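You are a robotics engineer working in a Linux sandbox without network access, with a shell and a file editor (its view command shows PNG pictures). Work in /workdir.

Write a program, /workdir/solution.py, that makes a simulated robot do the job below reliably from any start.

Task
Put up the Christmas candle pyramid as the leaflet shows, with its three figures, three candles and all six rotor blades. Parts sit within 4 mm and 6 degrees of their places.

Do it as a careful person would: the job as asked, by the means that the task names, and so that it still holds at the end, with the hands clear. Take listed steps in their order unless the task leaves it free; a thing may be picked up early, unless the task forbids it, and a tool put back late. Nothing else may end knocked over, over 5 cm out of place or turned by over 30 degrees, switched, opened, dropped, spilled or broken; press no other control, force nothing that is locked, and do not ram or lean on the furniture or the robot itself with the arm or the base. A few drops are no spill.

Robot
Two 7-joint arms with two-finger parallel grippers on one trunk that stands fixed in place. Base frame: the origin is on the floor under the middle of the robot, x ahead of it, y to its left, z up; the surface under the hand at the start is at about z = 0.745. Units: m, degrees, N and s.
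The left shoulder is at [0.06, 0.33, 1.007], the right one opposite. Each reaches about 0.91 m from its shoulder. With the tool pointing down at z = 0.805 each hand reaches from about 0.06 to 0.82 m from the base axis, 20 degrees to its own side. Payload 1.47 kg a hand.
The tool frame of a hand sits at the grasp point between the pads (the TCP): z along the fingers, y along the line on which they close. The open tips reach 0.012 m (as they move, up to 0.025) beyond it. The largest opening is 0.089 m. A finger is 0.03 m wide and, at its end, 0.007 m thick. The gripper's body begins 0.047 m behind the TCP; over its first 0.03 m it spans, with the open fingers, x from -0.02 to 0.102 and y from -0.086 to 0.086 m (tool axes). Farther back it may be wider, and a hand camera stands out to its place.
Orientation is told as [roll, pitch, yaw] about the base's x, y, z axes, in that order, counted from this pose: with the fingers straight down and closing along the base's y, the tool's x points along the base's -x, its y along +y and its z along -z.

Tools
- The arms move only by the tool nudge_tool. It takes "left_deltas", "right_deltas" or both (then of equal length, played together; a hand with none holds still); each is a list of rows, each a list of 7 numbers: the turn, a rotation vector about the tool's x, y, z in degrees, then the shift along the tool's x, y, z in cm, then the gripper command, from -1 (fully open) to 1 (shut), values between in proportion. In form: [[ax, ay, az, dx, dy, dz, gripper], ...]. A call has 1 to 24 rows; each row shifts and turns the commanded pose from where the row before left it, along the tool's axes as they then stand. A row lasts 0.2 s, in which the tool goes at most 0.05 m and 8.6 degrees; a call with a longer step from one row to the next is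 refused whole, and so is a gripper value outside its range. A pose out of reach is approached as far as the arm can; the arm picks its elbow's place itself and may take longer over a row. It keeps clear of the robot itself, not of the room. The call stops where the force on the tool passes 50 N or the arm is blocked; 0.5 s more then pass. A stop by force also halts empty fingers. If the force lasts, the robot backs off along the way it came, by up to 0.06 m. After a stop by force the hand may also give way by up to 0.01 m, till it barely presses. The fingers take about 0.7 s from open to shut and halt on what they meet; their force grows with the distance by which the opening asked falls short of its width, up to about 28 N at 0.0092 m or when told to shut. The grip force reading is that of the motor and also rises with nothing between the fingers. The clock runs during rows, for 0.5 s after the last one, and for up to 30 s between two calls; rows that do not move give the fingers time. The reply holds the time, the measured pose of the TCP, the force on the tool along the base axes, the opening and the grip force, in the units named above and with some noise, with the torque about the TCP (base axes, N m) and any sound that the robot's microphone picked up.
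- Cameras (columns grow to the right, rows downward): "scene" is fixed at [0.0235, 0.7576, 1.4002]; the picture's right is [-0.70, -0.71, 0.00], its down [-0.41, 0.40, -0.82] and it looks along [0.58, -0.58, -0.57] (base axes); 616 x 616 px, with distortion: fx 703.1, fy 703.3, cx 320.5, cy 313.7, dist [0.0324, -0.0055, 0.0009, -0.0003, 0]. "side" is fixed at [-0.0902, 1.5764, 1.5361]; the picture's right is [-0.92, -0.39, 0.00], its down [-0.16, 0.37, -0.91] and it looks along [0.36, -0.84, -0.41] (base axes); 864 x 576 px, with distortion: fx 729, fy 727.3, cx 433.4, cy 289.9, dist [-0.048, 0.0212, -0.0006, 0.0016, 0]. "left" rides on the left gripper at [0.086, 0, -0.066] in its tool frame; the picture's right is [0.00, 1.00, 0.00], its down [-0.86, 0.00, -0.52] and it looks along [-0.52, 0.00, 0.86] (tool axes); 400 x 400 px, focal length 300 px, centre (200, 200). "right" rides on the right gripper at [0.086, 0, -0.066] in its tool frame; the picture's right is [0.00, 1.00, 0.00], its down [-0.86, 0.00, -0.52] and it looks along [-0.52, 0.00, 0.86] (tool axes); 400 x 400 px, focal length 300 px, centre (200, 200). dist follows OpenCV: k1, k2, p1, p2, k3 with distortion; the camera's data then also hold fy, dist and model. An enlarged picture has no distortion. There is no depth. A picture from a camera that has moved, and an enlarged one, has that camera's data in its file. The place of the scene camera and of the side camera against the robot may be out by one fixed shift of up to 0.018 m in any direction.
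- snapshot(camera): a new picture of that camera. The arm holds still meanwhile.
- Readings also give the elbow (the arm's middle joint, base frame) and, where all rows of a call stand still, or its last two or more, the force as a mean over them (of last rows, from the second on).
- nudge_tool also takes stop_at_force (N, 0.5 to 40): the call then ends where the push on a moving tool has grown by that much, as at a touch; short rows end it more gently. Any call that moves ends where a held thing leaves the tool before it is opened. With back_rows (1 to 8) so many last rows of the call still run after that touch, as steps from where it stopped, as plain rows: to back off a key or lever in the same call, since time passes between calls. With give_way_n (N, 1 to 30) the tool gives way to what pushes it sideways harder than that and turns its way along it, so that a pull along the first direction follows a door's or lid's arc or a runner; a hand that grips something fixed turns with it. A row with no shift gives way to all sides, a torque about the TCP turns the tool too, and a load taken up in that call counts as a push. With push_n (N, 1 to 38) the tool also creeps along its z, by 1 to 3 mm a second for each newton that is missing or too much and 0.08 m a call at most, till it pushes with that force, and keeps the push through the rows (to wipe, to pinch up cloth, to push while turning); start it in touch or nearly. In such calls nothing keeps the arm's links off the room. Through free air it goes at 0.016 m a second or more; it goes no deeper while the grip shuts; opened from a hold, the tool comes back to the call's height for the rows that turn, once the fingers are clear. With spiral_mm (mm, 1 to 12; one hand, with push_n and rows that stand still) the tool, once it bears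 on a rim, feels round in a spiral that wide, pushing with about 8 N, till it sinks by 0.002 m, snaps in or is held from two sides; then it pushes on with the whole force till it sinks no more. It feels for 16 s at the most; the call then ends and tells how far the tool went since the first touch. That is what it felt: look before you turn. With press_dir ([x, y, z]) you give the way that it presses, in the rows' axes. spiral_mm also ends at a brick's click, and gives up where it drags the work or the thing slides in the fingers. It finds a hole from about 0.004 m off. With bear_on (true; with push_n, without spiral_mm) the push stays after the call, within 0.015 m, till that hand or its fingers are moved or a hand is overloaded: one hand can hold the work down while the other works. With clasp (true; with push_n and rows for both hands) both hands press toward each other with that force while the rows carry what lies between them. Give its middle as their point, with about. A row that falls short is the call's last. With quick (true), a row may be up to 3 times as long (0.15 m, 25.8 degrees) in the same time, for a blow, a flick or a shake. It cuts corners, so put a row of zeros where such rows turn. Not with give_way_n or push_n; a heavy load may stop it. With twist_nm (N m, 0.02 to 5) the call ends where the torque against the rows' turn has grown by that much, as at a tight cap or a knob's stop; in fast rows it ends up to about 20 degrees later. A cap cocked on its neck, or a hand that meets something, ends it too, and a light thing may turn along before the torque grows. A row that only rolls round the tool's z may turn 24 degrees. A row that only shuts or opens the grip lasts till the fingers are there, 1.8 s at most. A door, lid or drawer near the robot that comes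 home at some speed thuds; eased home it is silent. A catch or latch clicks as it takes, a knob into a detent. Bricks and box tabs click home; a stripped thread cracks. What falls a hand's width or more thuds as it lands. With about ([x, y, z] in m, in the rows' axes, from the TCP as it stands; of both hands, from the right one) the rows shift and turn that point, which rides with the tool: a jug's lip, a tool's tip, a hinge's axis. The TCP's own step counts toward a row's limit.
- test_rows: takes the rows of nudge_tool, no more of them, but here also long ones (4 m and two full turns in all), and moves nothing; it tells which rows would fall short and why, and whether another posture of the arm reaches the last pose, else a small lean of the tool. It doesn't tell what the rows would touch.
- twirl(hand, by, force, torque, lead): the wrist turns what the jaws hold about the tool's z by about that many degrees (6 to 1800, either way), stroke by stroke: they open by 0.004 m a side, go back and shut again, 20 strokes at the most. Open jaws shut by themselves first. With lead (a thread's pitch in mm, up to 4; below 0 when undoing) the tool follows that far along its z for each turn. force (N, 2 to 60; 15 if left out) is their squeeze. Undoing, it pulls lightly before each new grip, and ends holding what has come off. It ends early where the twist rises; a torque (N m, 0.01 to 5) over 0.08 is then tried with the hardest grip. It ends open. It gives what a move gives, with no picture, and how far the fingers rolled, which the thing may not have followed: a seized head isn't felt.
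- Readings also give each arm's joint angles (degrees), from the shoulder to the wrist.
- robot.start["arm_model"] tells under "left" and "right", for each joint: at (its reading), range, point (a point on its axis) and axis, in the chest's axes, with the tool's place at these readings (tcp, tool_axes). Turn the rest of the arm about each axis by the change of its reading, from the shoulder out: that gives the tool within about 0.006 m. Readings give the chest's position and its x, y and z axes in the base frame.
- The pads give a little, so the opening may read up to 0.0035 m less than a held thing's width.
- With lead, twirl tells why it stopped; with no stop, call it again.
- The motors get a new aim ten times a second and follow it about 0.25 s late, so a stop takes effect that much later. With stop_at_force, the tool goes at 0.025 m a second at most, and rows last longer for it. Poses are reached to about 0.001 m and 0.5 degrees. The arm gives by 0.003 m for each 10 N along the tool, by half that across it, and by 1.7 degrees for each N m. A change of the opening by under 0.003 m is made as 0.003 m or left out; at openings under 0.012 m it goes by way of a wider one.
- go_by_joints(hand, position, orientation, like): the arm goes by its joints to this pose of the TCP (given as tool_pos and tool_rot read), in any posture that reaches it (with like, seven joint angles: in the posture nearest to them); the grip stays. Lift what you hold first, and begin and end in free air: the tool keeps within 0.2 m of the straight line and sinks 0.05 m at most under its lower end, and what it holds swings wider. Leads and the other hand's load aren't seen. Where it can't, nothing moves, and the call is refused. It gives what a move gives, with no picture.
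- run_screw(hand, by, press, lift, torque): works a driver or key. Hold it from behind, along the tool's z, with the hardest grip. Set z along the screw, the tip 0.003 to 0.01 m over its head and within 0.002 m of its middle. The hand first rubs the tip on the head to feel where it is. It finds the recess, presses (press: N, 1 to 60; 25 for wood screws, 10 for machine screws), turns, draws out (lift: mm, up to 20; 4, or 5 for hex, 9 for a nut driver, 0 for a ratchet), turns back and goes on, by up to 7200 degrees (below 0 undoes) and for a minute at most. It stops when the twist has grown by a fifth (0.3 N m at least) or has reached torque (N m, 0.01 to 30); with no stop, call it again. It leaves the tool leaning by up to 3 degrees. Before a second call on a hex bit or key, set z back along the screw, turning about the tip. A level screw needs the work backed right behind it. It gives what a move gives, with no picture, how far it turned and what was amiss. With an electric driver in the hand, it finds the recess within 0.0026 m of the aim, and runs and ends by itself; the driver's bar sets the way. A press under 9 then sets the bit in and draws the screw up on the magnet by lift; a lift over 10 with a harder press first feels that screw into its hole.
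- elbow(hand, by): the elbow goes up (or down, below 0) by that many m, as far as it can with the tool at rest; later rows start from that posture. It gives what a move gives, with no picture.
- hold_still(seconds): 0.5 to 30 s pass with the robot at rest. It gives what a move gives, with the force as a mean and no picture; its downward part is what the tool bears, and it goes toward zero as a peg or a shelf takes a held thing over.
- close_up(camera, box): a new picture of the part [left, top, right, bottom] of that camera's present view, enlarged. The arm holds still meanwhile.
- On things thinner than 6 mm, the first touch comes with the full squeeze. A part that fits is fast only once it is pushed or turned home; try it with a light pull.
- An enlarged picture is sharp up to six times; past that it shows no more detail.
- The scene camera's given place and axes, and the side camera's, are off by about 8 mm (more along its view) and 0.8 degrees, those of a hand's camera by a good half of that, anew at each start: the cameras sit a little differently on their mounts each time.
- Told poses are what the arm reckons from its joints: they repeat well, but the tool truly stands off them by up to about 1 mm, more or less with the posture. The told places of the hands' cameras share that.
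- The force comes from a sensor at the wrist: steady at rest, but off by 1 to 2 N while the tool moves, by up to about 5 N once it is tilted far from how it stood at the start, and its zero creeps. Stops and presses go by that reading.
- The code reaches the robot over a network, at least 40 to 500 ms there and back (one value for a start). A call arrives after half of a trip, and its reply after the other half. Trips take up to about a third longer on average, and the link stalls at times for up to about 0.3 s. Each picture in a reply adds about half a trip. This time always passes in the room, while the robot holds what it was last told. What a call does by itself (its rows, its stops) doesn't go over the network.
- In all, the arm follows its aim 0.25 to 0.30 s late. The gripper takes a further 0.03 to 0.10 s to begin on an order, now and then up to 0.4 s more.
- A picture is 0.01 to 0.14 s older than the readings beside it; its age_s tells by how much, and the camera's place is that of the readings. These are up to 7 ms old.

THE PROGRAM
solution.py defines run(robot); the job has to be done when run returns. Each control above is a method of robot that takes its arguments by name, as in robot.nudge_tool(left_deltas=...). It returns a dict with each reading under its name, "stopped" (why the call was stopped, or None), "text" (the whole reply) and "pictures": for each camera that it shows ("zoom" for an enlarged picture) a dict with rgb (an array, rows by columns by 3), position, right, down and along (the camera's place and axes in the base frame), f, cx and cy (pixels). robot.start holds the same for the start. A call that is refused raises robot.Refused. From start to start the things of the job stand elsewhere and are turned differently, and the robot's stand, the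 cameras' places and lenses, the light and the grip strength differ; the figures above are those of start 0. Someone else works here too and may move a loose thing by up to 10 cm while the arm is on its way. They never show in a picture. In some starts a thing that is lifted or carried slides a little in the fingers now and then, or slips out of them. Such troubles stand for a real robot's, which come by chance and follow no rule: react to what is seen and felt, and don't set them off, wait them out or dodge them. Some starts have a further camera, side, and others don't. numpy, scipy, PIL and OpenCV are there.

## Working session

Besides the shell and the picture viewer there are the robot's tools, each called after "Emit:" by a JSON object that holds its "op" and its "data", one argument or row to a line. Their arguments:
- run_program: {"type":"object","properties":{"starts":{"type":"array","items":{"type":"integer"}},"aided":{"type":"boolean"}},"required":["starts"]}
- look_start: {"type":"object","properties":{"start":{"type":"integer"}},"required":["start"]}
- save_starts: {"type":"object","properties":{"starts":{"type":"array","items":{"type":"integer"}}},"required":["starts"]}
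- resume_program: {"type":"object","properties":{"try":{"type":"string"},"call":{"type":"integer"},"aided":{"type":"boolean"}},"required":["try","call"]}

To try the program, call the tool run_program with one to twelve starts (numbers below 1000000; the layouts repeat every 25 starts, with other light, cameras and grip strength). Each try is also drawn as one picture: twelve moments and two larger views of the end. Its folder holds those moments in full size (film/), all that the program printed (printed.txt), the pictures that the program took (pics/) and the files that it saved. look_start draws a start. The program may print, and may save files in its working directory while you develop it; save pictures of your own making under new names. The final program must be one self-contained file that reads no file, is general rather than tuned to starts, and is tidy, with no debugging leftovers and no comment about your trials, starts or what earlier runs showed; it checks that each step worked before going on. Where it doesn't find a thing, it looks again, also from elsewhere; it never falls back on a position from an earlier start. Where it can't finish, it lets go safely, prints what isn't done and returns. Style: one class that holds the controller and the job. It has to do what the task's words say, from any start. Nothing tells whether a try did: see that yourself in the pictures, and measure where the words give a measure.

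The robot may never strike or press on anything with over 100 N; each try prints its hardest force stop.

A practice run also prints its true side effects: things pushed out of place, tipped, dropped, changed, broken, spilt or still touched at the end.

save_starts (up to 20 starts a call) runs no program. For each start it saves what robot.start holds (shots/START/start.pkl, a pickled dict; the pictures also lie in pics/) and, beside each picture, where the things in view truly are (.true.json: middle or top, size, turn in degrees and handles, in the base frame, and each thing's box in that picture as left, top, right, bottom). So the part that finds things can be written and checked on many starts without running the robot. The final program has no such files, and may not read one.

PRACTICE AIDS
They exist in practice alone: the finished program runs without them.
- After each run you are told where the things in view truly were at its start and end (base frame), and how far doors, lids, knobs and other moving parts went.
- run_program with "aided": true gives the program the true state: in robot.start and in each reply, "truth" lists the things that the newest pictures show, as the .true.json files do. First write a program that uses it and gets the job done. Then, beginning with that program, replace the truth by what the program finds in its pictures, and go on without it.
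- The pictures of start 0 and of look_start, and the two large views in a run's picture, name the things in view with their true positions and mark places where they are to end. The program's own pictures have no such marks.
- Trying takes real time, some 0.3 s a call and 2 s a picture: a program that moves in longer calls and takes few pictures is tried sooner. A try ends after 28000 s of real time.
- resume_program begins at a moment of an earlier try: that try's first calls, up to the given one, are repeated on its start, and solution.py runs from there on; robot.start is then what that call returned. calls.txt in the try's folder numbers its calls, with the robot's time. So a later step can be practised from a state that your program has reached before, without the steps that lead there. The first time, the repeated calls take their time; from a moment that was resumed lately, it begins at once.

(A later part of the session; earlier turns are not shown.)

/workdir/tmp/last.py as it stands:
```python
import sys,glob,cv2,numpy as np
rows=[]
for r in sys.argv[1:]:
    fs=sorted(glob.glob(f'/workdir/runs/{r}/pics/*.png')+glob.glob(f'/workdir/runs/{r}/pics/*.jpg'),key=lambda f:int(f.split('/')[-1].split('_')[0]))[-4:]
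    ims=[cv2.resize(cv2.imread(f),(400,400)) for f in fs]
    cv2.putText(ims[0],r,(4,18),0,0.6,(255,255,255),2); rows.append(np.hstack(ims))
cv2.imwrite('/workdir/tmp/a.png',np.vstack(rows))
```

Emit:
{"op": "run_program", "data": {
  "starts": [116,117,118,119],
  "aided": false
}}

```text
start 116: the program ran to its end; ended at 1257 s after 817 calls; force stops 0; side effects: none; picture: runs/042_start116/film.png
truly, at the start (base frame, m): pyramid plinth middle [0.576, 0.018, 0.76], turned -77.0 degrees; turntable middle [0.658, 0.203, 0.768], turned -90.0 degrees; wooden snowman middle [0.734, -0.267, 0.78], turned 36.0 degrees; wooden fir middle [0.546, -0.296, 0.782], turned -90.0 degrees; wooden fir middle [0.546, -0.378, 0.782], turned -90.0 degrees; slim red candle middle [0.532, -0.137, 0.772], turned -54.0 degrees; turned pillar middle [0.75, 0.365, 0.815], turned -90.0 degrees; slim red candle middle [0.647, -0.133, 0.772], turned 44.0 degrees; turned pillar middle [0.75, 0.305, 0.815], turned -90.0 degrees; slim red candle middle [0.546, -0.337, 0.778], turned -90.0 degrees; turned pillar middle [0.75, 0.245, 0.815], turned -90.0 degrees; pyramid shaft middle [0.75, 0.185, 0.812], turned -90.0 degrees; three-armed yoke middle [0.616, 0.35, 0.755], turned -73.0 degrees; rotor hub middle [0.562, 0.195, 0.774], turned -90.0 degrees; rotor blade middle [0.798, -0.151, 0.753], turned 91.0 degrees; rotor blade middle [0.837, -0.328, 0.752], turned 88.0 degrees
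truly, at the end (base frame, m): pyramid plinth middle [0.576, 0.018, 0.76], turned -78.0 degrees; turntable middle [0.576, 0.018, 0.78], turned -94.0 degrees; wooden snowman middle [0.544, 0.02, 0.795], turned 32.0 degrees; wooden fir middle [0.59, -0.011, 0.796], turned -48.0 degrees; wooden fir middle [0.594, 0.044, 0.796], turned -122.0 degrees; slim red candle middle [0.599, 0.091, 0.79], turned 65.0 degrees; turned pillar middle [0.556, -0.045, 0.814], turned -92.0 degrees; slim red candle middle [0.5, 0.001, 0.79], turned 40.0 degrees; turned pillar middle [0.64, 0.032, 0.814], turned -106.0 degrees; slim red candle middle [0.628, -0.039, 0.79], turned -108.0 degrees; turned pillar middle [0.531, 0.067, 0.814], turned -92.0 degrees; pyramid shaft middle [0.576, 0.018, 0.838], turned -93.0 degrees; three-armed yoke middle [0.592, 0.021, 0.87], turned -77.0 degrees; rotor hub middle [0.576, 0.018, 0.912], turned -79.0 degrees; rotor blade middle [0.528, -0.024, 0.903], turned -139.0 degrees; rotor blade middle [0.563, 0.081, 0.903], turned 101.0 degrees
The pyramid is up.

start 117: the program ran to its end; ended at 3143 s after 1780 calls; force stops 0; side effects: none; picture: runs/042_start117/film.png
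truly, at the start (base frame, m): pyramid plinth middle [0.603, 0.069, 0.76], turned 176.0 degrees; turntable middle [0.673, 0.251, 0.768], turned -88.0 degrees; wooden snowman middle [0.533, -0.102, 0.781], turned 62.0 degrees; wooden fir middle [0.546, -0.246, 0.782], turned -90.0 degrees; wooden fir middle [0.546, -0.328, 0.782], turned -90.0 degrees; slim red candle middle [0.575, -0.11, 0.778], turned -144.0 degrees; turned pillar middle [0.758, 0.417, 0.815], turned -88.0 degrees; slim red candle middle [0.546, -0.205, 0.778], turned -90.0 degrees; turned pillar middle [0.761, 0.357, 0.815], turned -88.0 degrees; slim red candle middle [0.755, -0.364, 0.772], turned 175.0 degrees; turned pillar middle [0.763, 0.297, 0.815], turned -88.0 degrees; pyramid shaft middle [0.766, 0.237, 0.812], turned -88.0 degrees; three-armed yoke middle [0.614, 0.369, 0.755], turned -88.0 degrees; rotor hub middle [0.563, 0.233, 0.774], turned -61.0 degrees; rotor blade middle [0.796, -0.148, 0.755], turned -107.0 degrees; rotor blade middle [0.765, -0.31, 0.758], turned -173.0 degrees
truly, at the end (base frame, m): pyramid plinth middle [0.603, 0.069, 0.76], turned 176.0 degrees; turntable middle [0.604, 0.068, 0.78], turned -99.0 degrees; wooden snowman middle [0.572, 0.073, 0.795], turned 93.0 degrees; wooden fir middle [0.623, 0.093, 0.796], turned -143.0 degrees; wooden fir middle [0.615, 0.038, 0.796], turned -114.0 degrees; slim red candle middle [0.609, 0.145, 0.79], turned -140.0 degrees; turned pillar middle [0.598, 0.003, 0.814], turned -94.0 degrees; slim red candle middle [0.667, 0.025, 0.79], turned -94.0 degrees; turned pillar middle [0.663, 0.098, 0.814], turned -70.0 degrees; slim red candle middle [0.534, 0.035, 0.79], turned 174.0 degrees; turned pillar middle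 [0.548, 0.106, 0.814], turned -94.0 degrees; pyramid shaft middle [0.603, 0.069, 0.839], turned -109.0 degrees; three-armed yoke middle [0.617, 0.076, 0.87], turned -64.0 degrees; rotor hub middle [0.6, 0.072, 0.913], turned -70.0 degrees; rotor blade middle [0.799, -0.227, 0.752], turned -84.0 degrees; rotor blade middle [0.538, 0.082, 0.899], turned 171.0 degrees
Setback: the fingers did not close on the blade.
Setback: the blade lies otherwise than it seemed.
Setback: no grip suited the blade as it lay.
Setback: no grip suited the blade as it lay.
Setback: no grip suited the blade as it lay.
Setback: the right arm found no free way.
Setback: no grip suited the blade as it lay.
Setback: no grip suited the blade as it lay.
Setback: no grip suited the blade as it lay.
Setback: no grip suited the blade as it lay.
Setback: the blade lies otherwise than it seemed.
Setback: no grip suited the blade as it lay.
Setback: no grip suited the blade as it lay.
Setback: no grip suited the blade as it lay.
Setback: no grip suited the blade as it lay.
Setback: no grip suited the blade as it lay.
Setback: the blade lies otherwise than it seemed.
Setback: no grip suited the blade as it lay.
Setback: no grip suited the blade as it lay.
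Setback: no grip suited the blade as it lay.
Setback: no grip suited the blade as it lay.
Setback: no grip suited the blade as it lay.
Setback: no grip suited the blade as it lay.
Setback: no grip suited the blade as it lay.
Setback: no grip suited the blade as it lay.
Setback: the blade lies otherwise than it seemed.
Setback: no grip suited the blade as it lay.
Setback: no grip suited the blade as it lay.
Setback: no grip suited the blade as it lay.
Setback: no grip suited the blade as it lay.
Setback: no grip suited the blade as it lay.
Setback: the blade lies otherwise than it seemed.
Setback: no grip suited the blade as it lay.
Setback: no grip suited the blade as it lay.
Setback: the blade lies otherwise than it seemed.
Setback: no grip suited the blade as it lay.
Setback: the blade lies otherwise than it seemed.
Setback: no grip suited the blade as it lay.
Setback: the blade lies otherwise than it seemed.
Setback: no grip suited the blade as it lay.
Not done: 1 x blade

start 118: the program ran to its end; ended at 1245 s after 812 calls; force stops 0; side effects: none; picture: runs/042_start118/film.png
truly, at the start (base frame, m): pyramid plinth middle [0.672, 0.113, 0.76], turned -178.0 degrees; turntable middle [0.667, 0.29, 0.768], turned -88.0 degrees; wooden snowman middle [0.505, -0.082, 0.774], turned 180.0 degrees; wooden fir middle [0.563, -0.231, 0.782], turned -91.0 degrees; wooden fir middle [0.563, -0.313, 0.782], turned -91.0 degrees; slim red candle middle [0.505, -0.119, 0.772], turned -71.0 degrees; turned pillar middle [0.752, 0.455, 0.815], turned -88.0 degrees; slim red candle middle [0.624, -0.038, 0.772], turned 61.0 degrees; turned pillar middle [0.755, 0.395, 0.815], turned -88.0 degrees; slim red candle middle [0.506, -0.278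, 0.772], turned -135.0 degrees; turned pillar middle [0.757, 0.335, 0.815], turned -88.0 degrees; pyramid shaft middle [0.759, 0.275, 0.812], turned -88.0 degrees; three-armed yoke middle [0.609, 0.408, 0.755], turned -88.0 degrees; rotor hub middle [0.571, 0.278, 0.774], turned -88.0 degrees; rotor blade middle [0.839, -0.2, 0.752], turned 82.0 degrees; rotor blade middle [0.765, -0.272, 0.767], turned -91.0 degrees
truly, at the end (base frame, m): pyramid plinth middle [0.672, 0.113, 0.76], turned -178.0 degrees; turntable middle [0.673, 0.113, 0.78], turned -94.0 degrees; wooden snowman middle [0.641, 0.115, 0.795], turned -79.0 degrees; wooden fir middle [0.691, 0.139, 0.796], turned 12.0 degrees; wooden fir middle [0.687, 0.084, 0.796], turned -108.0 degrees; slim red candle middle [0.607, 0.072, 0.79], turned -69.0 degrees; turned pillar middle [0.675, 0.047, 0.814], turned -103.0 degrees; slim red candle middle [0.67, 0.19, 0.79], turned 65.0 degrees; turned pillar middle [0.614, 0.143, 0.814], turned -88.0 degrees; slim red candle middle [0.74, 0.077, 0.79], turned -109.0 degrees; turned pillar middle [0.728, 0.148, 0.814], turned -88.0 degrees; pyramid shaft middle [0.673, 0.113, 0.838], turned -95.0 degrees; three-armed yoke middle [0.673, 0.096, 0.87], turned -178.0 degrees; rotor hub middle [0.673, 0.113, 0.912], turned -155.0 degrees; rotor blade middle [0.731, 0.14, 0.903], turned 25.0 degrees; rotor blade middle [0.621, 0.15, 0.903], turned 145.0 degrees
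Setback: the pillar did not go in.
The pyramid is up.

start 119: the program ran to its end; ended at 1537 s after 914 calls; force stops 0; side effects: none; picture: runs/042_start119/film.png
truly, at the start (base frame, m): pyramid plinth middle [0.701, 0.047, 0.76], turned -63.0 degrees; turntable middle [0.658, 0.253, 0.768], turned -90.0 degrees; wooden snowman middle [0.546, -0.163, 0.781], turned -90.0 degrees; wooden fir middle [0.546, -0.246, 0.782], turned -90.0 degrees; wooden fir middle [0.537, -0.433, 0.756], turned -9.0 degrees; slim red candle middle [0.546, -0.122, 0.778], turned -90.0 degrees; turned pillar middle [0.75, 0.415, 0.815], turned -90.0 degrees; slim red candle middle [0.506, -0.283, 0.772], turned 116.0 degrees; turned pillar middle [0.75, 0.355, 0.815], turned -90.0 degrees; slim red candle middle [0.546, -0.287, 0.778], turned -90.0 degrees; turned pillar middle [0.75, 0.295, 0.815], turned -90.0 degrees; pyramid shaft middle [0.75, 0.235, 0.812], turned -90.0 degrees; three-armed yoke middle [0.605, 0.373, 0.755], turned -90.0 degrees; rotor hub middle [0.562, 0.245, 0.774], turned -90.0 degrees; rotor blade middle [0.748, -0.163, 0.767], turned -90.0 degrees; rotor blade middle [0.787, -0.295, 0.755], turned -53.0 degrees
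truly, at the end (base frame, m): pyramid plinth middle [0.701, 0.047, 0.76], turned -63.0 degrees; turntable middle [0.702, 0.046, 0.78], turned -150.0 degrees; wooden snowman middle [0.686, 0.019, 0.795], turned 45.0 degrees; wooden fir middle [0.686, 0.074, 0.796], turned -88.0 degrees; wooden fir middle [0.733, 0.047, 0.796], turned 140.0 degrees; slim red candle middle [0.633, 0.011, 0.79], turned -93.0 degrees; turned pillar middle [0.645, 0.082, 0.814], turned -93.0 degrees; slim red candle middle [0.705, 0.124, 0.79], turned 136.0 degrees; turned pillar middle [0.698, -0.02, 0.814], turned -107.0 degrees; slim red candle middle [0.766, 0.005, 0.79], turned -93.0 degrees; turned pillar middle [0.76, 0.077, 0.813], turned -108.0 degrees; pyramid shaft middle [0.702, 0.046, 0.838], turned -115.0 degrees; three-armed yoke middle [0.716, 0.054, 0.87], turned -63.0 degrees; rotor hub middle [0.701, 0.046, 0.912], turned -92.0 degrees; rotor blade middle [0.699, -0.018, 0.903], turned -92.0 degrees; rotor blade middle [0.647, 0.08, 0.903], turned 148.0 degrees
Setback: the snowman did not go in.
Setback: the pillar did not go in.
The pyramid is up.
```

```bash
cd /workdir && python3 tmp/last.py 042_start116 042_start117 042_start118 042_start119 && cat tmp/sheet.py && ls runs/042_start117/pics | wc -l && ls runs/042_start117/pics | tail -5 && sed -n 1,5p runs/042_start117/calls.txt && sed -n 602,894p src/e_job.py
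```

```text
import sys,glob,cv2,numpy as np
r,a,b,cols,size=sys.argv[1],*map(int,sys.argv[2:6])
fs=sorted(glob.glob(f'/workdir/runs/{r}/pics/*.png'),key=lambda f:int(f.split('/')[-1].split('_')[0]))
fs=[f for f in fs if a<=int(f.split('/')[-1].split('_')[0])<=b]
ims=[cv2.putText(cv2.resize(cv2.imread(f),(size,size),interpolation=cv2.INTER_AREA),f.split('/')[-1][:-4],(3,14),0,0.45,(0,255,255),1) for f in fs]
ims+=[ims[0]*0]*(-len(ims)%cols)
cv2.imwrite('/workdir/tmp/a.png',np.vstack([np.hstack(ims[i:i+cols]) for i in range(0,len(ims),cols)])); print(len(fs))
668
985_right.png
991_right.json
991_right.png
998_right.json
998_right.png
1 1.1 s nudge_tool
2 2.3 s nudge_tool
3 4.2 s go_by_joints
4 6.0 s go_by_joints
5 7.9 s go_by_joints
    def hand_costs(self, hand, thing, tools, opening, rise, leeway=0.0):
        """The cost of having the hand at each tool pose, and of its way in and up; infinite where it can't be."""
        obstacles, arm, balls = self.obstacles(thing), self.arms[hand], whole_hand(opening)
        joints, costs = solve(arm, tools)
        gaps = clearance(link_balls(arm, joints), obstacles) - 8 * MM
        for poses, far in ((tools, False), (tools @ shift(0, 0, -0.02), False), (tools @ BACK_OFF, True),
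                           (shift(0, 0, rise / 2) @ tools, False), (shift(0, 0, rise) @ tools, True)):
            live = np.isfinite(costs) & (gaps > MM)
            if live.any():
                gaps[live] = np.minimum(gaps[live], clearance(carried(poses[live], balls), obstacles, 12 * MM) + leeway)
                if far:
                    costs[live] = np.maximum(costs[live], solve(arm, poses[live], joints[live])[1])
        return costs + squeeze(gaps)

    def chart(self, thing, pose, rise, extra=0.0, is_seat=False):
        """The tool poses for a thing at a pose, by grip and spin, with a first guess of their cost for each hand."""
        grips, obstacles = GRIPS[thing.kind], self.obstacles(thing)
        tools = levelled(thing.kind, pose) @ spins(thing.kind) @ np.array([grip.pose for grip in grips])[:, None]
        sketches = {width: hand_sketch(width + 2 * thing.slack) for width in {grip.width for grip in grips}}
        sketches = np.array([sketches[grip.width] for grip in grips])
        gaps = np.where(tools[..., 2, 2] < -0.2, 1.0, 0.0)
        for part in np.split(sketches, [12], 1):
            live = np.nonzero(gaps > MM)
            gaps[live] = np.minimum(gaps[live], clearance(carried(tools[live], part[live[0]]), obstacles, 12 * MM))
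        costs, live = np.array([squeeze(gaps)] * 2), gaps > MM
        if live.any():
            _, some, index = np.unique(np.round(tools[live][:, :3, :2].reshape(-1, 6), 2), True, True, axis=0)
            for hand, mine in zip(HANDS, costs):
                mine[live] += solve(self.arms[hand], tools[live][some])[1][index.ravel()] + 0.15 * self.parked[hand]
        # After failures, chance leads to other ways of doing it.
        whims = self.luck.random((2, 1, len(tools[0]))) + self.luck.random((len(grips), 1))
        whims *= 0.5 * min(thing.failures, 3)
        return Record(pose=pose, rise=rise, tools=tools, costs=costs + whims + extra + 0.15, extras=whims + extra,
                      is_seat=is_seat, checked=np.zeros((2, len(grips)), bool))

    def seat_costs(self, kind):
        """The holder, its open places and their cost: far ones go first, and the rotor stays in balance."""
        holder, seats = self.free_seats(kind)
        places = np.array([(holder.pose @ seat)[:3, 3] for seat in seats])
        if kind == "blade":
            weight = sum(child.seat[:3, 0] for child in self.children(holder))
            return holder, seats, np.array([0.6 * norm(weight + seat[:3, 0]) for seat in seats])
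        return holder, seats, (kind in FIGURES) * 15 * (norm(places[:, :2]).max() - norm(places[:, :2]))

    def stopovers(self, thing, attitude):
        """Free places between and on the trays where a thing can be laid down in this attitude."""
        trays = self.all_of("frame tray", "blade tray")
        first, second = (apply(holder.pose, np.linspace([-0.1, 0, 0], [0.1, 0, 0], 9)) for holder in trays)
        spots = np.vstack([first + share * (second - first) for share in np.linspace(-0.15, 1.15, 33)])
        spots[:, 2] = self.floor(spots)
        resting = shift(*-attitude[:3, :3] @ thing.shape.middle - attitude[:3, 3]) @ attitude
        resting[2, 3] -= lowest(thing.shape, resting) + TABLE
        shadow = apply(resting, thing.shape.skin) * [1, 1, 0] + 3 * MM * UP
        footprint = thinned(np.vstack([shadow + polar(12 * MM, angle) for angle in range(0, 360, 60)]), 6 * MM)
        frames = np.array([shift(*spot) @ np.array(around(0, 0, 8)) for spot in spots])
        free = clearance(carried(frames, dots(footprint)), self.obstacles(thing), 2 * MM, table=False) > MM
        room = clearance(dots(spots + 0.05 * UP)[:, None], self.obstacles(thing, *trays), 0.15, table=False)
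        chosen = []
        for i in np.argsort(-room - 0.1 * free.mean(1)):
            if len(chosen) < 8 and free[i].any() and all(norm(spots[i] - spots[other]) > 0.1 for other in chosen):
                chosen.append(i)
        return list(frames[chosen][free[chosen]] @ resting)

    def examine(self, thing, chart, side, grip):
        """Replaces the first guess of a chart's costs, for one hand and one grip, by the real ones."""
        hand, live = HANDS[side], np.isfinite(chart.costs[side, grip])
        opening = GRIPS[thing.kind][grip].width + 2 * thing.slack
        costs = self.hand_costs(hand, thing, chart.tools[grip, live], opening, chart.rise)
        chart.costs[side, grip, live] = costs + chart.extras[side, grip, live] + 0.15 * self.parked[hand]
        chart.checked[side, grip] = True

    def seat_charts(self, thing):
        """Charts of the open seats; risky grips count for more after failures."""
        holder, seats, extras = self.seat_costs(thing.kind)
        risks = np.array([[seat_risk(thing.kind, grip)] for grip in GRIPS[thing.kind]]) * (1 + min(thing.failures, 2))
        return [self.chart(thing, holder.pose @ seat, SEATS[thing.kind].free + 0.02, extra + risks, True)
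                for seat, extra in zip(seats, extras)]

    def stop_charts(self, thing, *attitudes):
        poses = [pose for attitude in attitudes for pose in self.stopovers(thing, attitude)]
        return [self.chart(thing, pose, LIFT, 1.5) for pose in poses]

    def cheapest_way(self, thing, start, ends, stops=(), limit=np.inf):
        """The best grip from the start to one of the ends, or to a stop from which another grip gets there; or None."""
        grips, charts, first_stop = GRIPS[thing.kind], [start, *ends, *stops], len(ends) + 1
        own = np.array([grip.cost for grip in grips])
        best = np.array([chart.costs.min(-1) for chart in charts])
        for _ in range(500 if ends else 0):
            finishes = best[1:first_stop] + own
            onward = best[first_stop:] + finishes.min(0)
            totals = best[0] + np.vstack([best[:1] + np.inf, finishes,
                                          best[first_stop:] + own + onward.min((1, 2), keepdims=True)])
            if totals.min() >= limit:
                break
            target, side, grip = np.unravel_index(np.argmin(totals), totals.shape)
            needs = [(0, side, grip), (target, side, grip)]
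            if target >= first_stop:
                second = np.unravel_index(np.argmin(onward[target - first_stop]), best[0].shape)
                needs += [(target, *second), (1 + np.argmin(finishes[:, second[0], second[1]]), *second)]
            unchecked = next((need for need in needs if not charts[need[0]].checked[need[1:]]), None)
            if unchecked is None:
                tool = start.tools[grip, np.argmin(start.costs[side, grip])]
                stop = None if charts[target].is_seat else charts[target].pose
                return Record(cost=totals.min(), hand=HANDS[side], thing=thing, width=grips[grip].width,
                              grip=inverse(thing.pose) @ tool, stop=stop)
            self.examine(thing, charts[unchecked[0]], *unchecked[1:])
            best[unchecked] = charts[unchecked[0]].costs[unchecked[1:]].min()
        return None

    def plan_from(self, thing, start):
        """The way to a seat, by a stop-over if need be; failing that, to any place where the thing lies better."""
        flipped = thing.kind == "blade" and tilt(thing.pose) > 100
        ends = self.stop_charts(thing, *ON_TIP) if flipped else self.seat_charts(thing)
        plan = self.cheapest_way(thing, start, ends)
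        if plan and plan.cost < 7 + 5 * thing.moves:
            return plan
        stops = self.stop_charts(thing, ON_BACK if flipped else LYING.get(thing.kind, np.eye(4)))
        plan = self.cheapest_way(thing, start, ends, stops) or plan
        stops = [stop for stop in stops if thing.moves < 3 and norm((stop.pose - thing.pose)[:3, 3]) > 0.02]
        stops.sort(key=lambda stop: -np.isfinite(stop.costs).sum())
        for handiest in (stops[:4], stops[:12], stops):
            plan = plan or self.cheapest_way(thing, start, handiest)
        return plan

    def plan(self, thing):
        """How to take a thing, with the jaws less wide open if there is no other way; or None."""
        for thing.slack in (SLACK, SLACK / 2):
            start = self.chart(thing, thing.pose, LIFT)
            plan = np.isfinite(start.costs).any() and self.plan_from(thing, start)
            if plan:
                return plan
        return None

    def best_spin(self, hub, blade):
        """The turn of the rotor that brings an open slot best within reach for a blade, by a stop-over if need be."""
        rest, start = hub.pose, self.chart(blade, blade.pose, LIFT)
        best, least = 0, np.inf
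        for attitudes, reluctance in (([], 1), ([LYING["blade"]], 100)):
            stops = self.stop_charts(blade, *attitudes)
            for angle in sorted(range(-150, 181, 30), key=abs):
                effort = reluctance * (1.2 * bool(angle) + abs(angle) / 100)
                if least > effort + 2:
                    self.relocate(hub, spun(rest[:3, 3], angle) @ rest)
                    plan = self.cheapest_way(blade, start, self.seat_charts(blade), stops, least - effort)
                    best, least = (angle, plan.cost + effort) if plan else (best, least)
            self.relocate(hub, rest)
            if np.isfinite(least) or tilt(blade.pose) > 100 or not np.isfinite(start.costs).any():
                break
        return best

    def plan_spin(self, hub, angle):
        """How to take the hub by its knob so that the hand can turn it by this angle; or None."""
        rest, change, grips = hub.pose, spun(hub.pose[:3, 3], angle), GRIPS["hub"]
        chart, opening, plans = self.chart(hub, rest, 0), grips[0].width + 2 * hub.slack, []
        for hand, guesses in zip(HANDS, chart.costs + np.array([grip.cost for grip in grips])[:, None]):
            order = np.argsort(guesses, None)[:min(300, np.isfinite(guesses).sum())]
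            if not len(order):
                continue
            tools, arm = chart.tools.reshape(-1, 4, 4)[order], self.arms[hand]
            costs = guesses.ravel()[order] + self.hand_costs(hand, hub, tools, opening, 0)
            costs += solve(arm, change @ tools, solve(arm, tools)[0])[1]
            self.relocate(hub, change @ rest)
            costs += self.hand_costs(hand, hub, change @ tools, opening, 0)
            self.relocate(hub, rest)
            plans += [Record(cost=cost, hand=hand, thing=hub, width=grips[0].width, grip=inverse(rest) @ tool)
                      for cost, tool in zip(costs, tools) if np.isfinite(cost)]
        return min(plans, key=lambda plan: plan.cost, default=None)

    def plan_shove(self, thing):
        """How to push or turn a thing with the shut fingers so that more grips suit it; or None."""
        points, obstacles = apply(thing.pose, thinned(thing.shape.skin, 3 * MM)), self.obstacles(thing)
        wedged, plans = clearance(dots(points + MM * UP), obstacles, 0), []
        for angle, side in product(range(0, 360, 20), (0, -0.7, 0.7)) if wedged > -2.5 * MM else ():
            way, across = polar(1, angle), polar(1, angle + 90)
            contact = points.mean(0) + side * np.ptp(points @ across) / 2 * across
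            sweep = np.array([pushed(points, contact, step * way) for step in np.linspace(0.005, 0.04, 8)])
            steps = np.sum(np.cumprod(clearance(carried(sweep, dots(points + MM * UP)), obstacles) > wedged - MM))
            spots = self.luck.choice(points, 250) - self.luck.uniform(0.004, 0.025, (250, 1)) * way
            spots = spots[np.abs((spots - contact) @ across) < 0.015]
            if steps < 3 or not len(spots):
                continue
            tools = np.array([shift(*spot) @ leaning(self.luck.uniform(-180, 180), self.luck.uniform(0, 55))
                              @ shift(16 * MM, 0, -TIP) for spot in spots])
            misses = clearance(carried(shift(*0.008 * way) @ tools, whole_hand(NARROW)), [thing], table=False) > 0
            grips = np.isfinite(self.chart(thing, sweep[steps - 1] @ thing.pose, LIFT).costs).sum()
            push = 0.005 * (steps + 1) * way
            for hand in HANDS:
                costs = self.hand_costs(hand, None, tools, NARROW, 0) + np.where(misses, np.inf, 0)
                for share in (0.5, 1):
                    live = np.isfinite(costs)
                    costs[live] += self.hand_costs(hand, thing, shift(*share * push) @ tools[live], NARROW, 0) / 2
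                plans.append(Record(cost=costs.min() - np.log(1 + grips) - 0.2 * steps + self.luck.random(), hand=hand,
                                    tool=tools[np.argmin(costs)], push=push))
        return min((plan for plan in plans if np.isfinite(plan.cost)), key=lambda plan: plan.cost, default=None)

    def best_hold(self, hand, poses, extras, rise):
        """The tool pose for the handiest of these poses of the held part, or None; a tight fit will do by now."""
        load, tool = self.held[hand], self.tool(hand)
        tools = np.array([pose @ spins(load.kind) @ inverse(load.in_hand) for pose in poses])
        for leeway in (0, 1.8 * MM):
            costs = self.hand_costs(hand, load, tools.reshape(-1, 4, 4), load.width + 2 * load.slack, rise, leeway)
            costs = costs.reshape(len(poses), -1) + np.array(extras)[:, None]
            costs += 0.1 * np.array([norm(twist(tool, row)) for row in tools])
            if np.isfinite(costs).any():
                return tools[np.unravel_index(np.argmin(costs), costs.shape)]
        return None

    def is_covered(self, thing):
        """Whether another loose thing lies on it."""
        points = apply(thing.pose, thinned(thing.shape.skin, 3 * MM))
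        loose = [other for other in self.obstacles(thing) if other.kind in SEATS and not other.parent]
        above = np.vstack([points + rise * MM * UP for rise in (5, 12, 20)])
        return clearance(dots(above), loose, table=False) < -0.5 * MM

    # ------------------------------------------------------------ taking and placing

    def inspect(self, plan):
        """Finds a thing's exact pose from two views on the way to the planned grip; False if it is not there."""
        hand, thing, before = plan.hand, plan.thing, plan.thing.pose
        base, points = before @ plan.grip @ BACK_OFF, apply(before, thinned(thing.shape.skin, thing.shape.radius / 3))
        self.clear_for(hand)
        self.set_jaws(hand, plan.width + 2 * thing.slack)
        self.move(hand, self.outlook(hand, shift(0, 0, 0.03) @ base, points, [thing], base, (0, -20, 20)))
        views = [self.picture(hand)]
        if self.locate(thing, views, (2.5, 2.5, 2, 4, 4, 4)) < SEEN:
            return False
        self.move(hand, self.outlook(hand, base, points, [thing], self.tool(hand)))
        views.append(self.picture(hand, apply(thing.pose, thing.shape.skin)))
        if self.locate(thing, views, (2, 2, 2, 3, 3, 3)) < SEEN or norm((thing.pose - before)[:3, 3]) > 0.03:
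            return False
        if thing.kind == "blade" and tilt(thing.pose) > 15 and self.turned_over(thing, views):
            raise Setback("the blade lies the other way up")
        return True

    def turned_over(self, blade, views):
        """Whether close views show a blade's peg on its other side, and not sunk in the table; if so, notes that."""
        sights, others = [(view, blade.shape, np.eye(4)) for view in views], self.surroundings(blade)
        results = [fit(sights, guess, (1.5, 1.5, 1.5, 2, 2, 2), others=others)
                   for guess in (blade.pose, blade.pose @ TWINS["blade"])]
        worth, other_worth = (support + min(self.misfit(blade, pose) + 2 * MM, 0) / 0.05 for pose, support in results)
        if other_worth > worth + 0.015:
            blade.pose = results[1][0]
        return blade.pose is results[1][0]

    def grasp(self, plan):
        """Closes the fingers on a thing as planned; tells the force that the hand read while it was empty."""
        hand, thing = plan.hand, plan.thing
        goal = thing.pose @ plan.grip
        if clearance(carried(goal, whole_hand(plan.width + 2 * thing.slack)), self.obstacles(thing)) < -0.5 * MM:
            raise Setback(f"the {thing.kind} lies otherwise than it seemed")
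        self.move(hand, goal @ shift(0, 0, -0.035))
        near, idle = self.glide(hand, goal @ shift(0, 0, -0.01), 5 * MM, touch=5), self.force(hand)
        if near:
            self.glide(hand, goal, 2 * MM, touch=4)
        if norm((self.tool(hand) - goal)[:3, 3]) > 2.5 * MM:
            self.glide(hand, goal @ BACK_OFF)
            raise Setback(f"the fingers met something on their way to the {thing.kind}")
        self.set_jaws(hand, 0)
        if not -4.5 * MM < self.gap(hand) - plan.width < 2.5 * MM:
            self.let_go(hand, thing, max(plan.width, self.gap(hand)))
            raise Setback(f"the fingers did not close on the {thing.kind}")
        return idle

    def let_go(self, hand, thing, width):
        self.set_jaws(hand, width + 2 * thing.slack)
        self.glide(hand, self.aim[hand] @ BACK_OFF, 5 * MM, touch=5)

    def spin(self, plan, angle):
        """Turns the rotor by the hub's knob."""
        hand, hub = plan.hand, plan.thing
        if not self.inspect(plan):
            raise Setback("the hub can't be made out")
        self.grasp(plan)
        start, in_hand = self.aim[hand], inverse(self.tool(hand)) @ hub.pose
        for part in np.linspace(0, angle, 1 + abs(angle) // 15)[1:]:
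            if not self.glide(hand, spun(hub.pose[:3, 3], part) @ start, touch=8):
                break
        self.relocate(hub, self.tool(hand) @ in_hand)
        self.let_go(hand, hub, plan.width)

    def shove(self, thing):
        """Pushes a thing that no grip suits a little way off, if the fingers can get at it."""
        plan = self.plan_shove(thing)
        if plan:
            self.clear_for(plan.hand)
            self.set_jaws(plan.hand, NARROW)
            self.move(plan.hand, plan.tool @ BACK_OFF)
            if self.glide(plan.hand, plan.tool, 3 * MM, touch=3):
                self.slide(plan.hand, plan.push, 3 * MM, touch=3)
                self.slide(plan.hand, -3 * MM * unit(plan.push))
            self.glide(plan.hand, self.aim[plan.hand] @ BACK_OFF, 5 * MM, touch=5)
            self.lose(thing)
```

View /workdir/tmp/a.png

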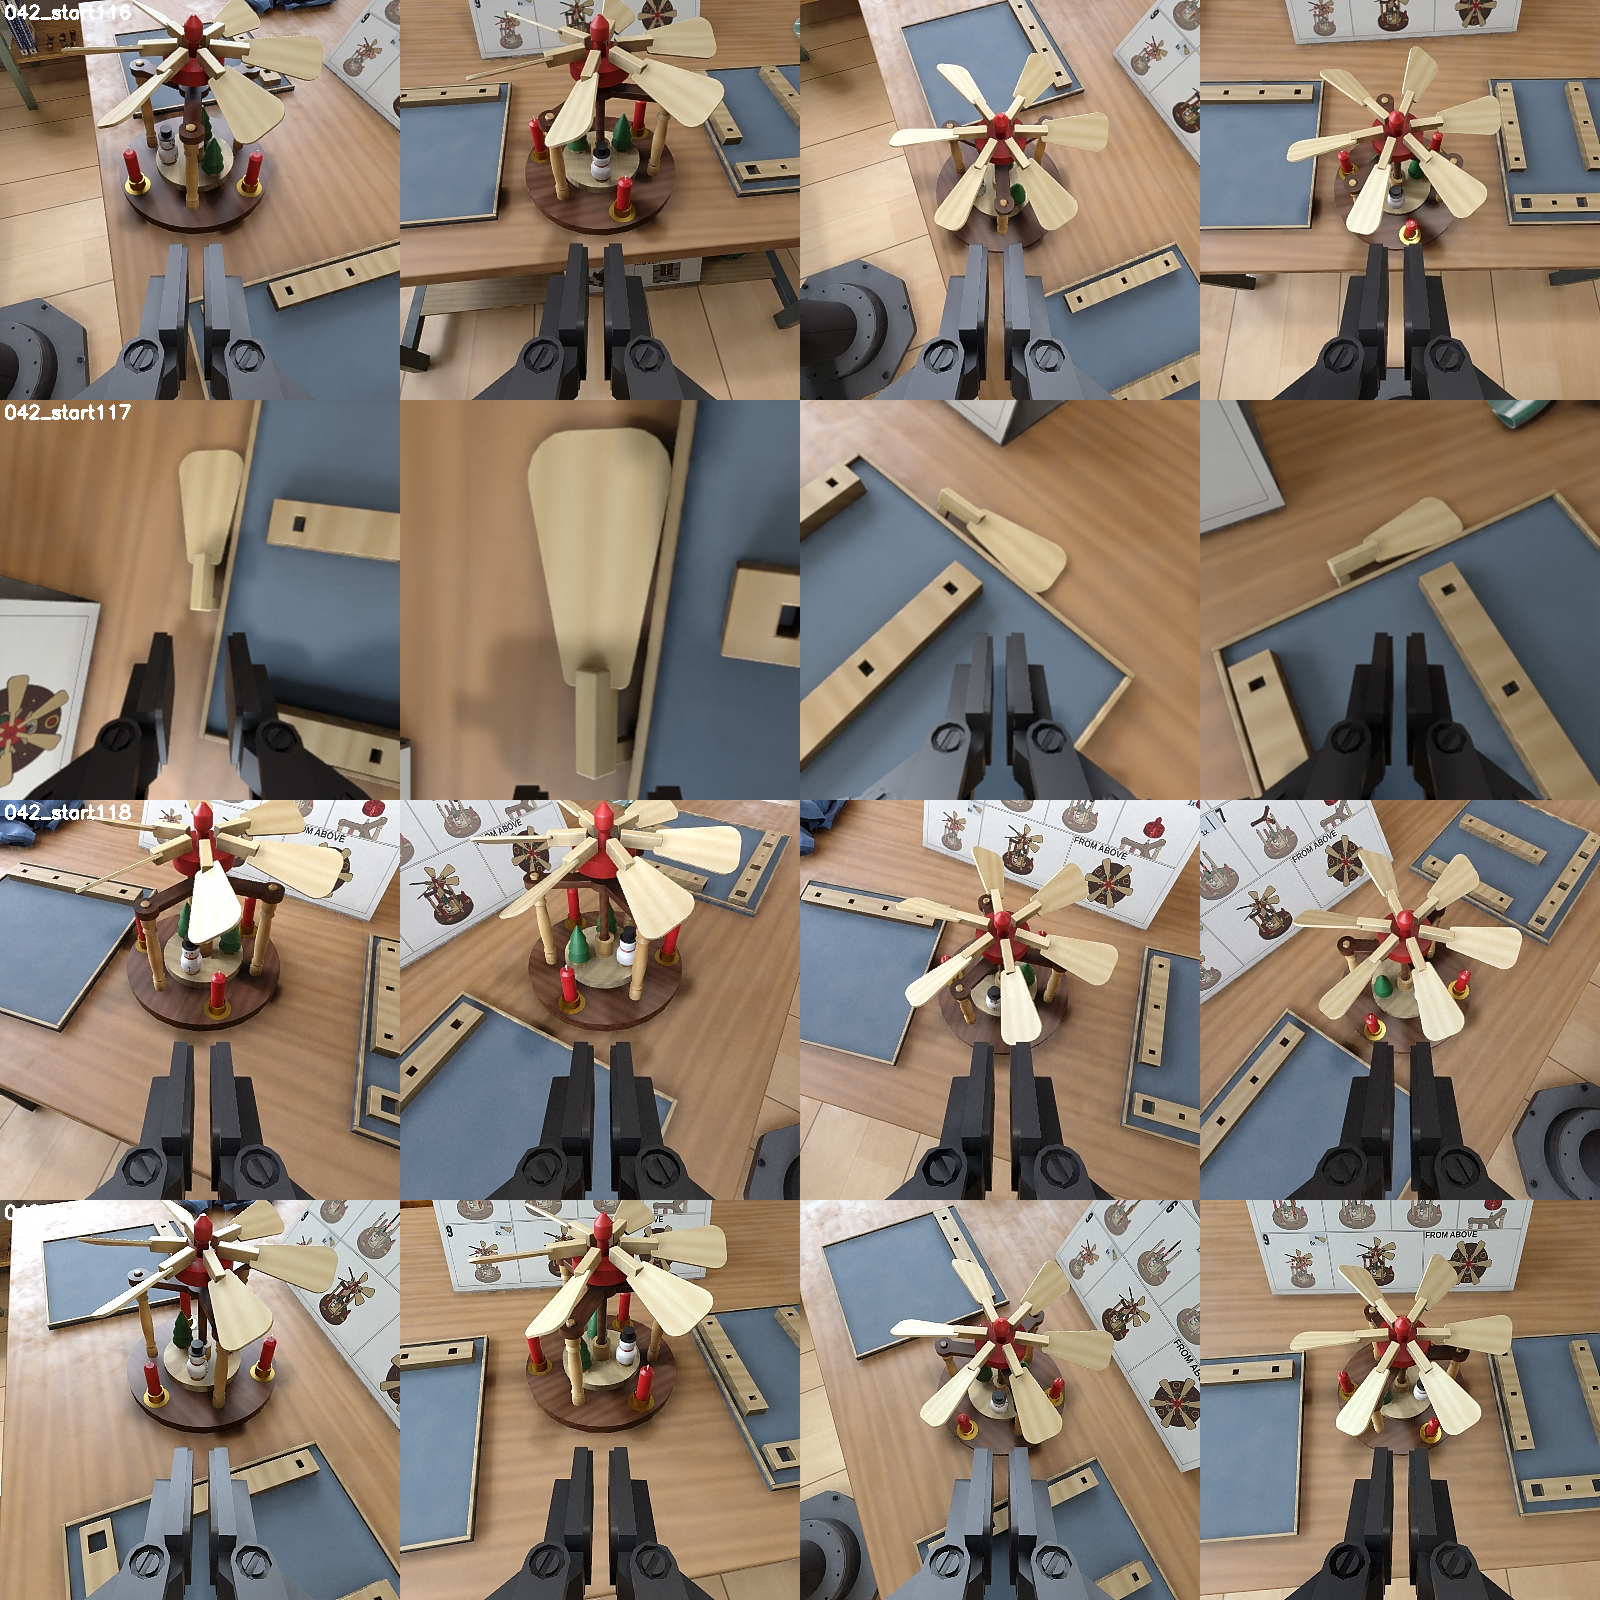

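```bash
cd /workdir && ls runs/042_start117/pics/*.png | sed 's/.*\///' | sort -n | tr '\n' ' ' | tail -c 2600; echo; python3 tmp/sheet.py 042_start117 740 1000 9 200; ls tmp | tr '\n' ' '
```

```text
4_zoom.png 792_zoom.png 798_right.png 800_zoom.png 815_right.png 816_zoom.png 821_zoom.png 826_zoom.png 828_zoom.png 836_zoom.png 845_right.png 850_right.png 860_right.png 863_right.png 868_right.png 875_right.png 880_right.png 891_right.png 894_right.png 897_right.png 904_right.png 909_right.png 922_right.png 925_right.png 928_right.png 936_right.png 938_zoom.png 953_right.png 955_zoom.png 959_right.png 967_right.png 979_right.png 982_right.png 985_right.png 991_right.png 998_right.png 1012_right.png 1015_right.png 1018_right.png 1024_right.png 1031_right.png 1043_right.png 1046_right.png 1049_right.png 1056_right.png 1063_right.png 1078_right.png 1081_right.png 1084_right.png 1090_right.png 1092_zoom.png 1096_right.png 1104_right.png 1115_right.png 1118_right.png 1121_right.png 1127_right.png 1134_right.png 1145_right.png 1149_right.png 1152_right.png 1158_right.png 1165_right.png 1173_right.png 1180_right.png 1191_right.png 1194_right.png 1197_right.png 1204_right.png 1211_right.png 1222_right.png 1225_right.png 1228_right.png 1234_right.png 1241_right.png 1252_right.png 1255_right.png 1259_right.png 1266_right.png 1268_zoom.png 1272_right.png 1279_right.png 1291_right.png 1294_right.png 1297_right.png 1303_right.png 1310_right.png 1323_right.png 1326_right.png 1329_right.png 1335_right.png 1342_right.png 1353_right.png 1356_right.png 1359_right.png 1365_right.png 1373_right.png 1384_right.png 1387_right.png 1390_right.png 1396_right.png 1403_right.png 1416_right.png 1419_right.png 1422_right.png 1428_right.png 1435_right.png 1448_right.png 1451_right.png 1454_right.png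 1460_right.png 1467_right.png 1478_right.png 1481_right.png 1484_right.png 1490_right.png 1497_right.png 1509_right.png 1512_right.png 1515_right.png 1521_right.png 1523_zoom.png 1527_right.png 1534_right.png 1545_right.png 1548_right.png 1551_right.png 1557_right.png 1564_right.png 1576_right.png 1579_right.png 1582_right.png 1588_right.png 1595_right.png 1608_right.png 1611_right.png 1614_right.png 1620_right.png 1627_right.png 1638_right.png 1641_right.png 1645_right.png 1651_right.png 1658_right.png 1670_right.png 1673_right.png 1676_right.png 1681_right.png 1683_zoom.png 1687_right.png 1694_right.png 1707_right.png 1710_right.png 1713_right.png 1719_right.png 1727_right.png 1740_right.png 1743_right.png 1746_right.png 1750_right.png 1752_zoom.png 1760_right.png 1767_right.png 1778_right.png 1781_right.png 1784_right.png 1790_right.png 1792_zoom.png 1796_right.png 1804_right.png 1818_right.png 1821_right.png 1824_right.png 1828_right.png 1830_zoom.png 1836_right.png 1843_right.png 
43
a.png a_geo_old.py b.png bad1.pkl bad2.pkl badA.pkl badB.pkl base.py before.py c5.py c6.py cal1.pkl cal1.py cal2.py cal3.py cal4.py cal5.py cal6.py cal7.py col.py d1.py d2.py d3.py d4.py d4a.txt d5.py d6.py d7.py det25.png det26.png det27.png det30.png det31.png det33.png det36.png det38.png det40.png det43.png det46.png det48.png dev.py dim_blade.pkl dim_blade.png dim_candle.png dim_fir.pkl dim_fir.png dim_hub.pkl dim_leaf.pkl dim_ltray.pkl dim_pillar.pkl dim_plinth.pkl dim_rtray.pkl dim_shaft.pkl dim_shaft.png dim_snow.pkl dim_turntable.pkl dim_yoke.pkl dims.py e1.py e2.py e23.py e24.py e25.py e3.py e36.py e4.py e5.py e6.py ed.py ends.py f1.py f2.py f3.py fake.py final_036.py fir.txt g1.py g2.py g3.py gset.pkl gset.py gt.pkl gt.py gt2.py h1.py hist.py ih.py kin.py known25.pkl known26.pkl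 known27.pkl known30.pkl known31.pkl known33.pkl known36.pkl known38.pkl known40.pkl known43.pkl known46.pkl known48.pkl last.py look.py m1.py m2.py m3.py m4.py m5.py m_wedge.py mc.py mc1.txt mc2.py mc2.txt mk.py mont.py o.py o1.txt o2.txt off.py pk.py pk.txt pk2.py probe.py q1.py rows25.pkl rows26.pkl rows27.pkl rows30.pkl rows31.pkl rows33.pkl rows36.pkl rows38.pkl rows40.pkl rows43.pkl rows46.pkl rows48.pkl sheet.py show.py snow.txt src_017 src_022 src_023 src_026 src_027 src_028 src_030 src_031 src_032 src_035 src_036 src_old1 sw.py t1.py t10.py t11.py t12.py t13.py t14.py t2.py t3.py t36.py t4.py t5.py t6.py t7.py t8.py t9.py tr.py tv.sh tw.py v1.py v2.py v3.py v4.py 
```

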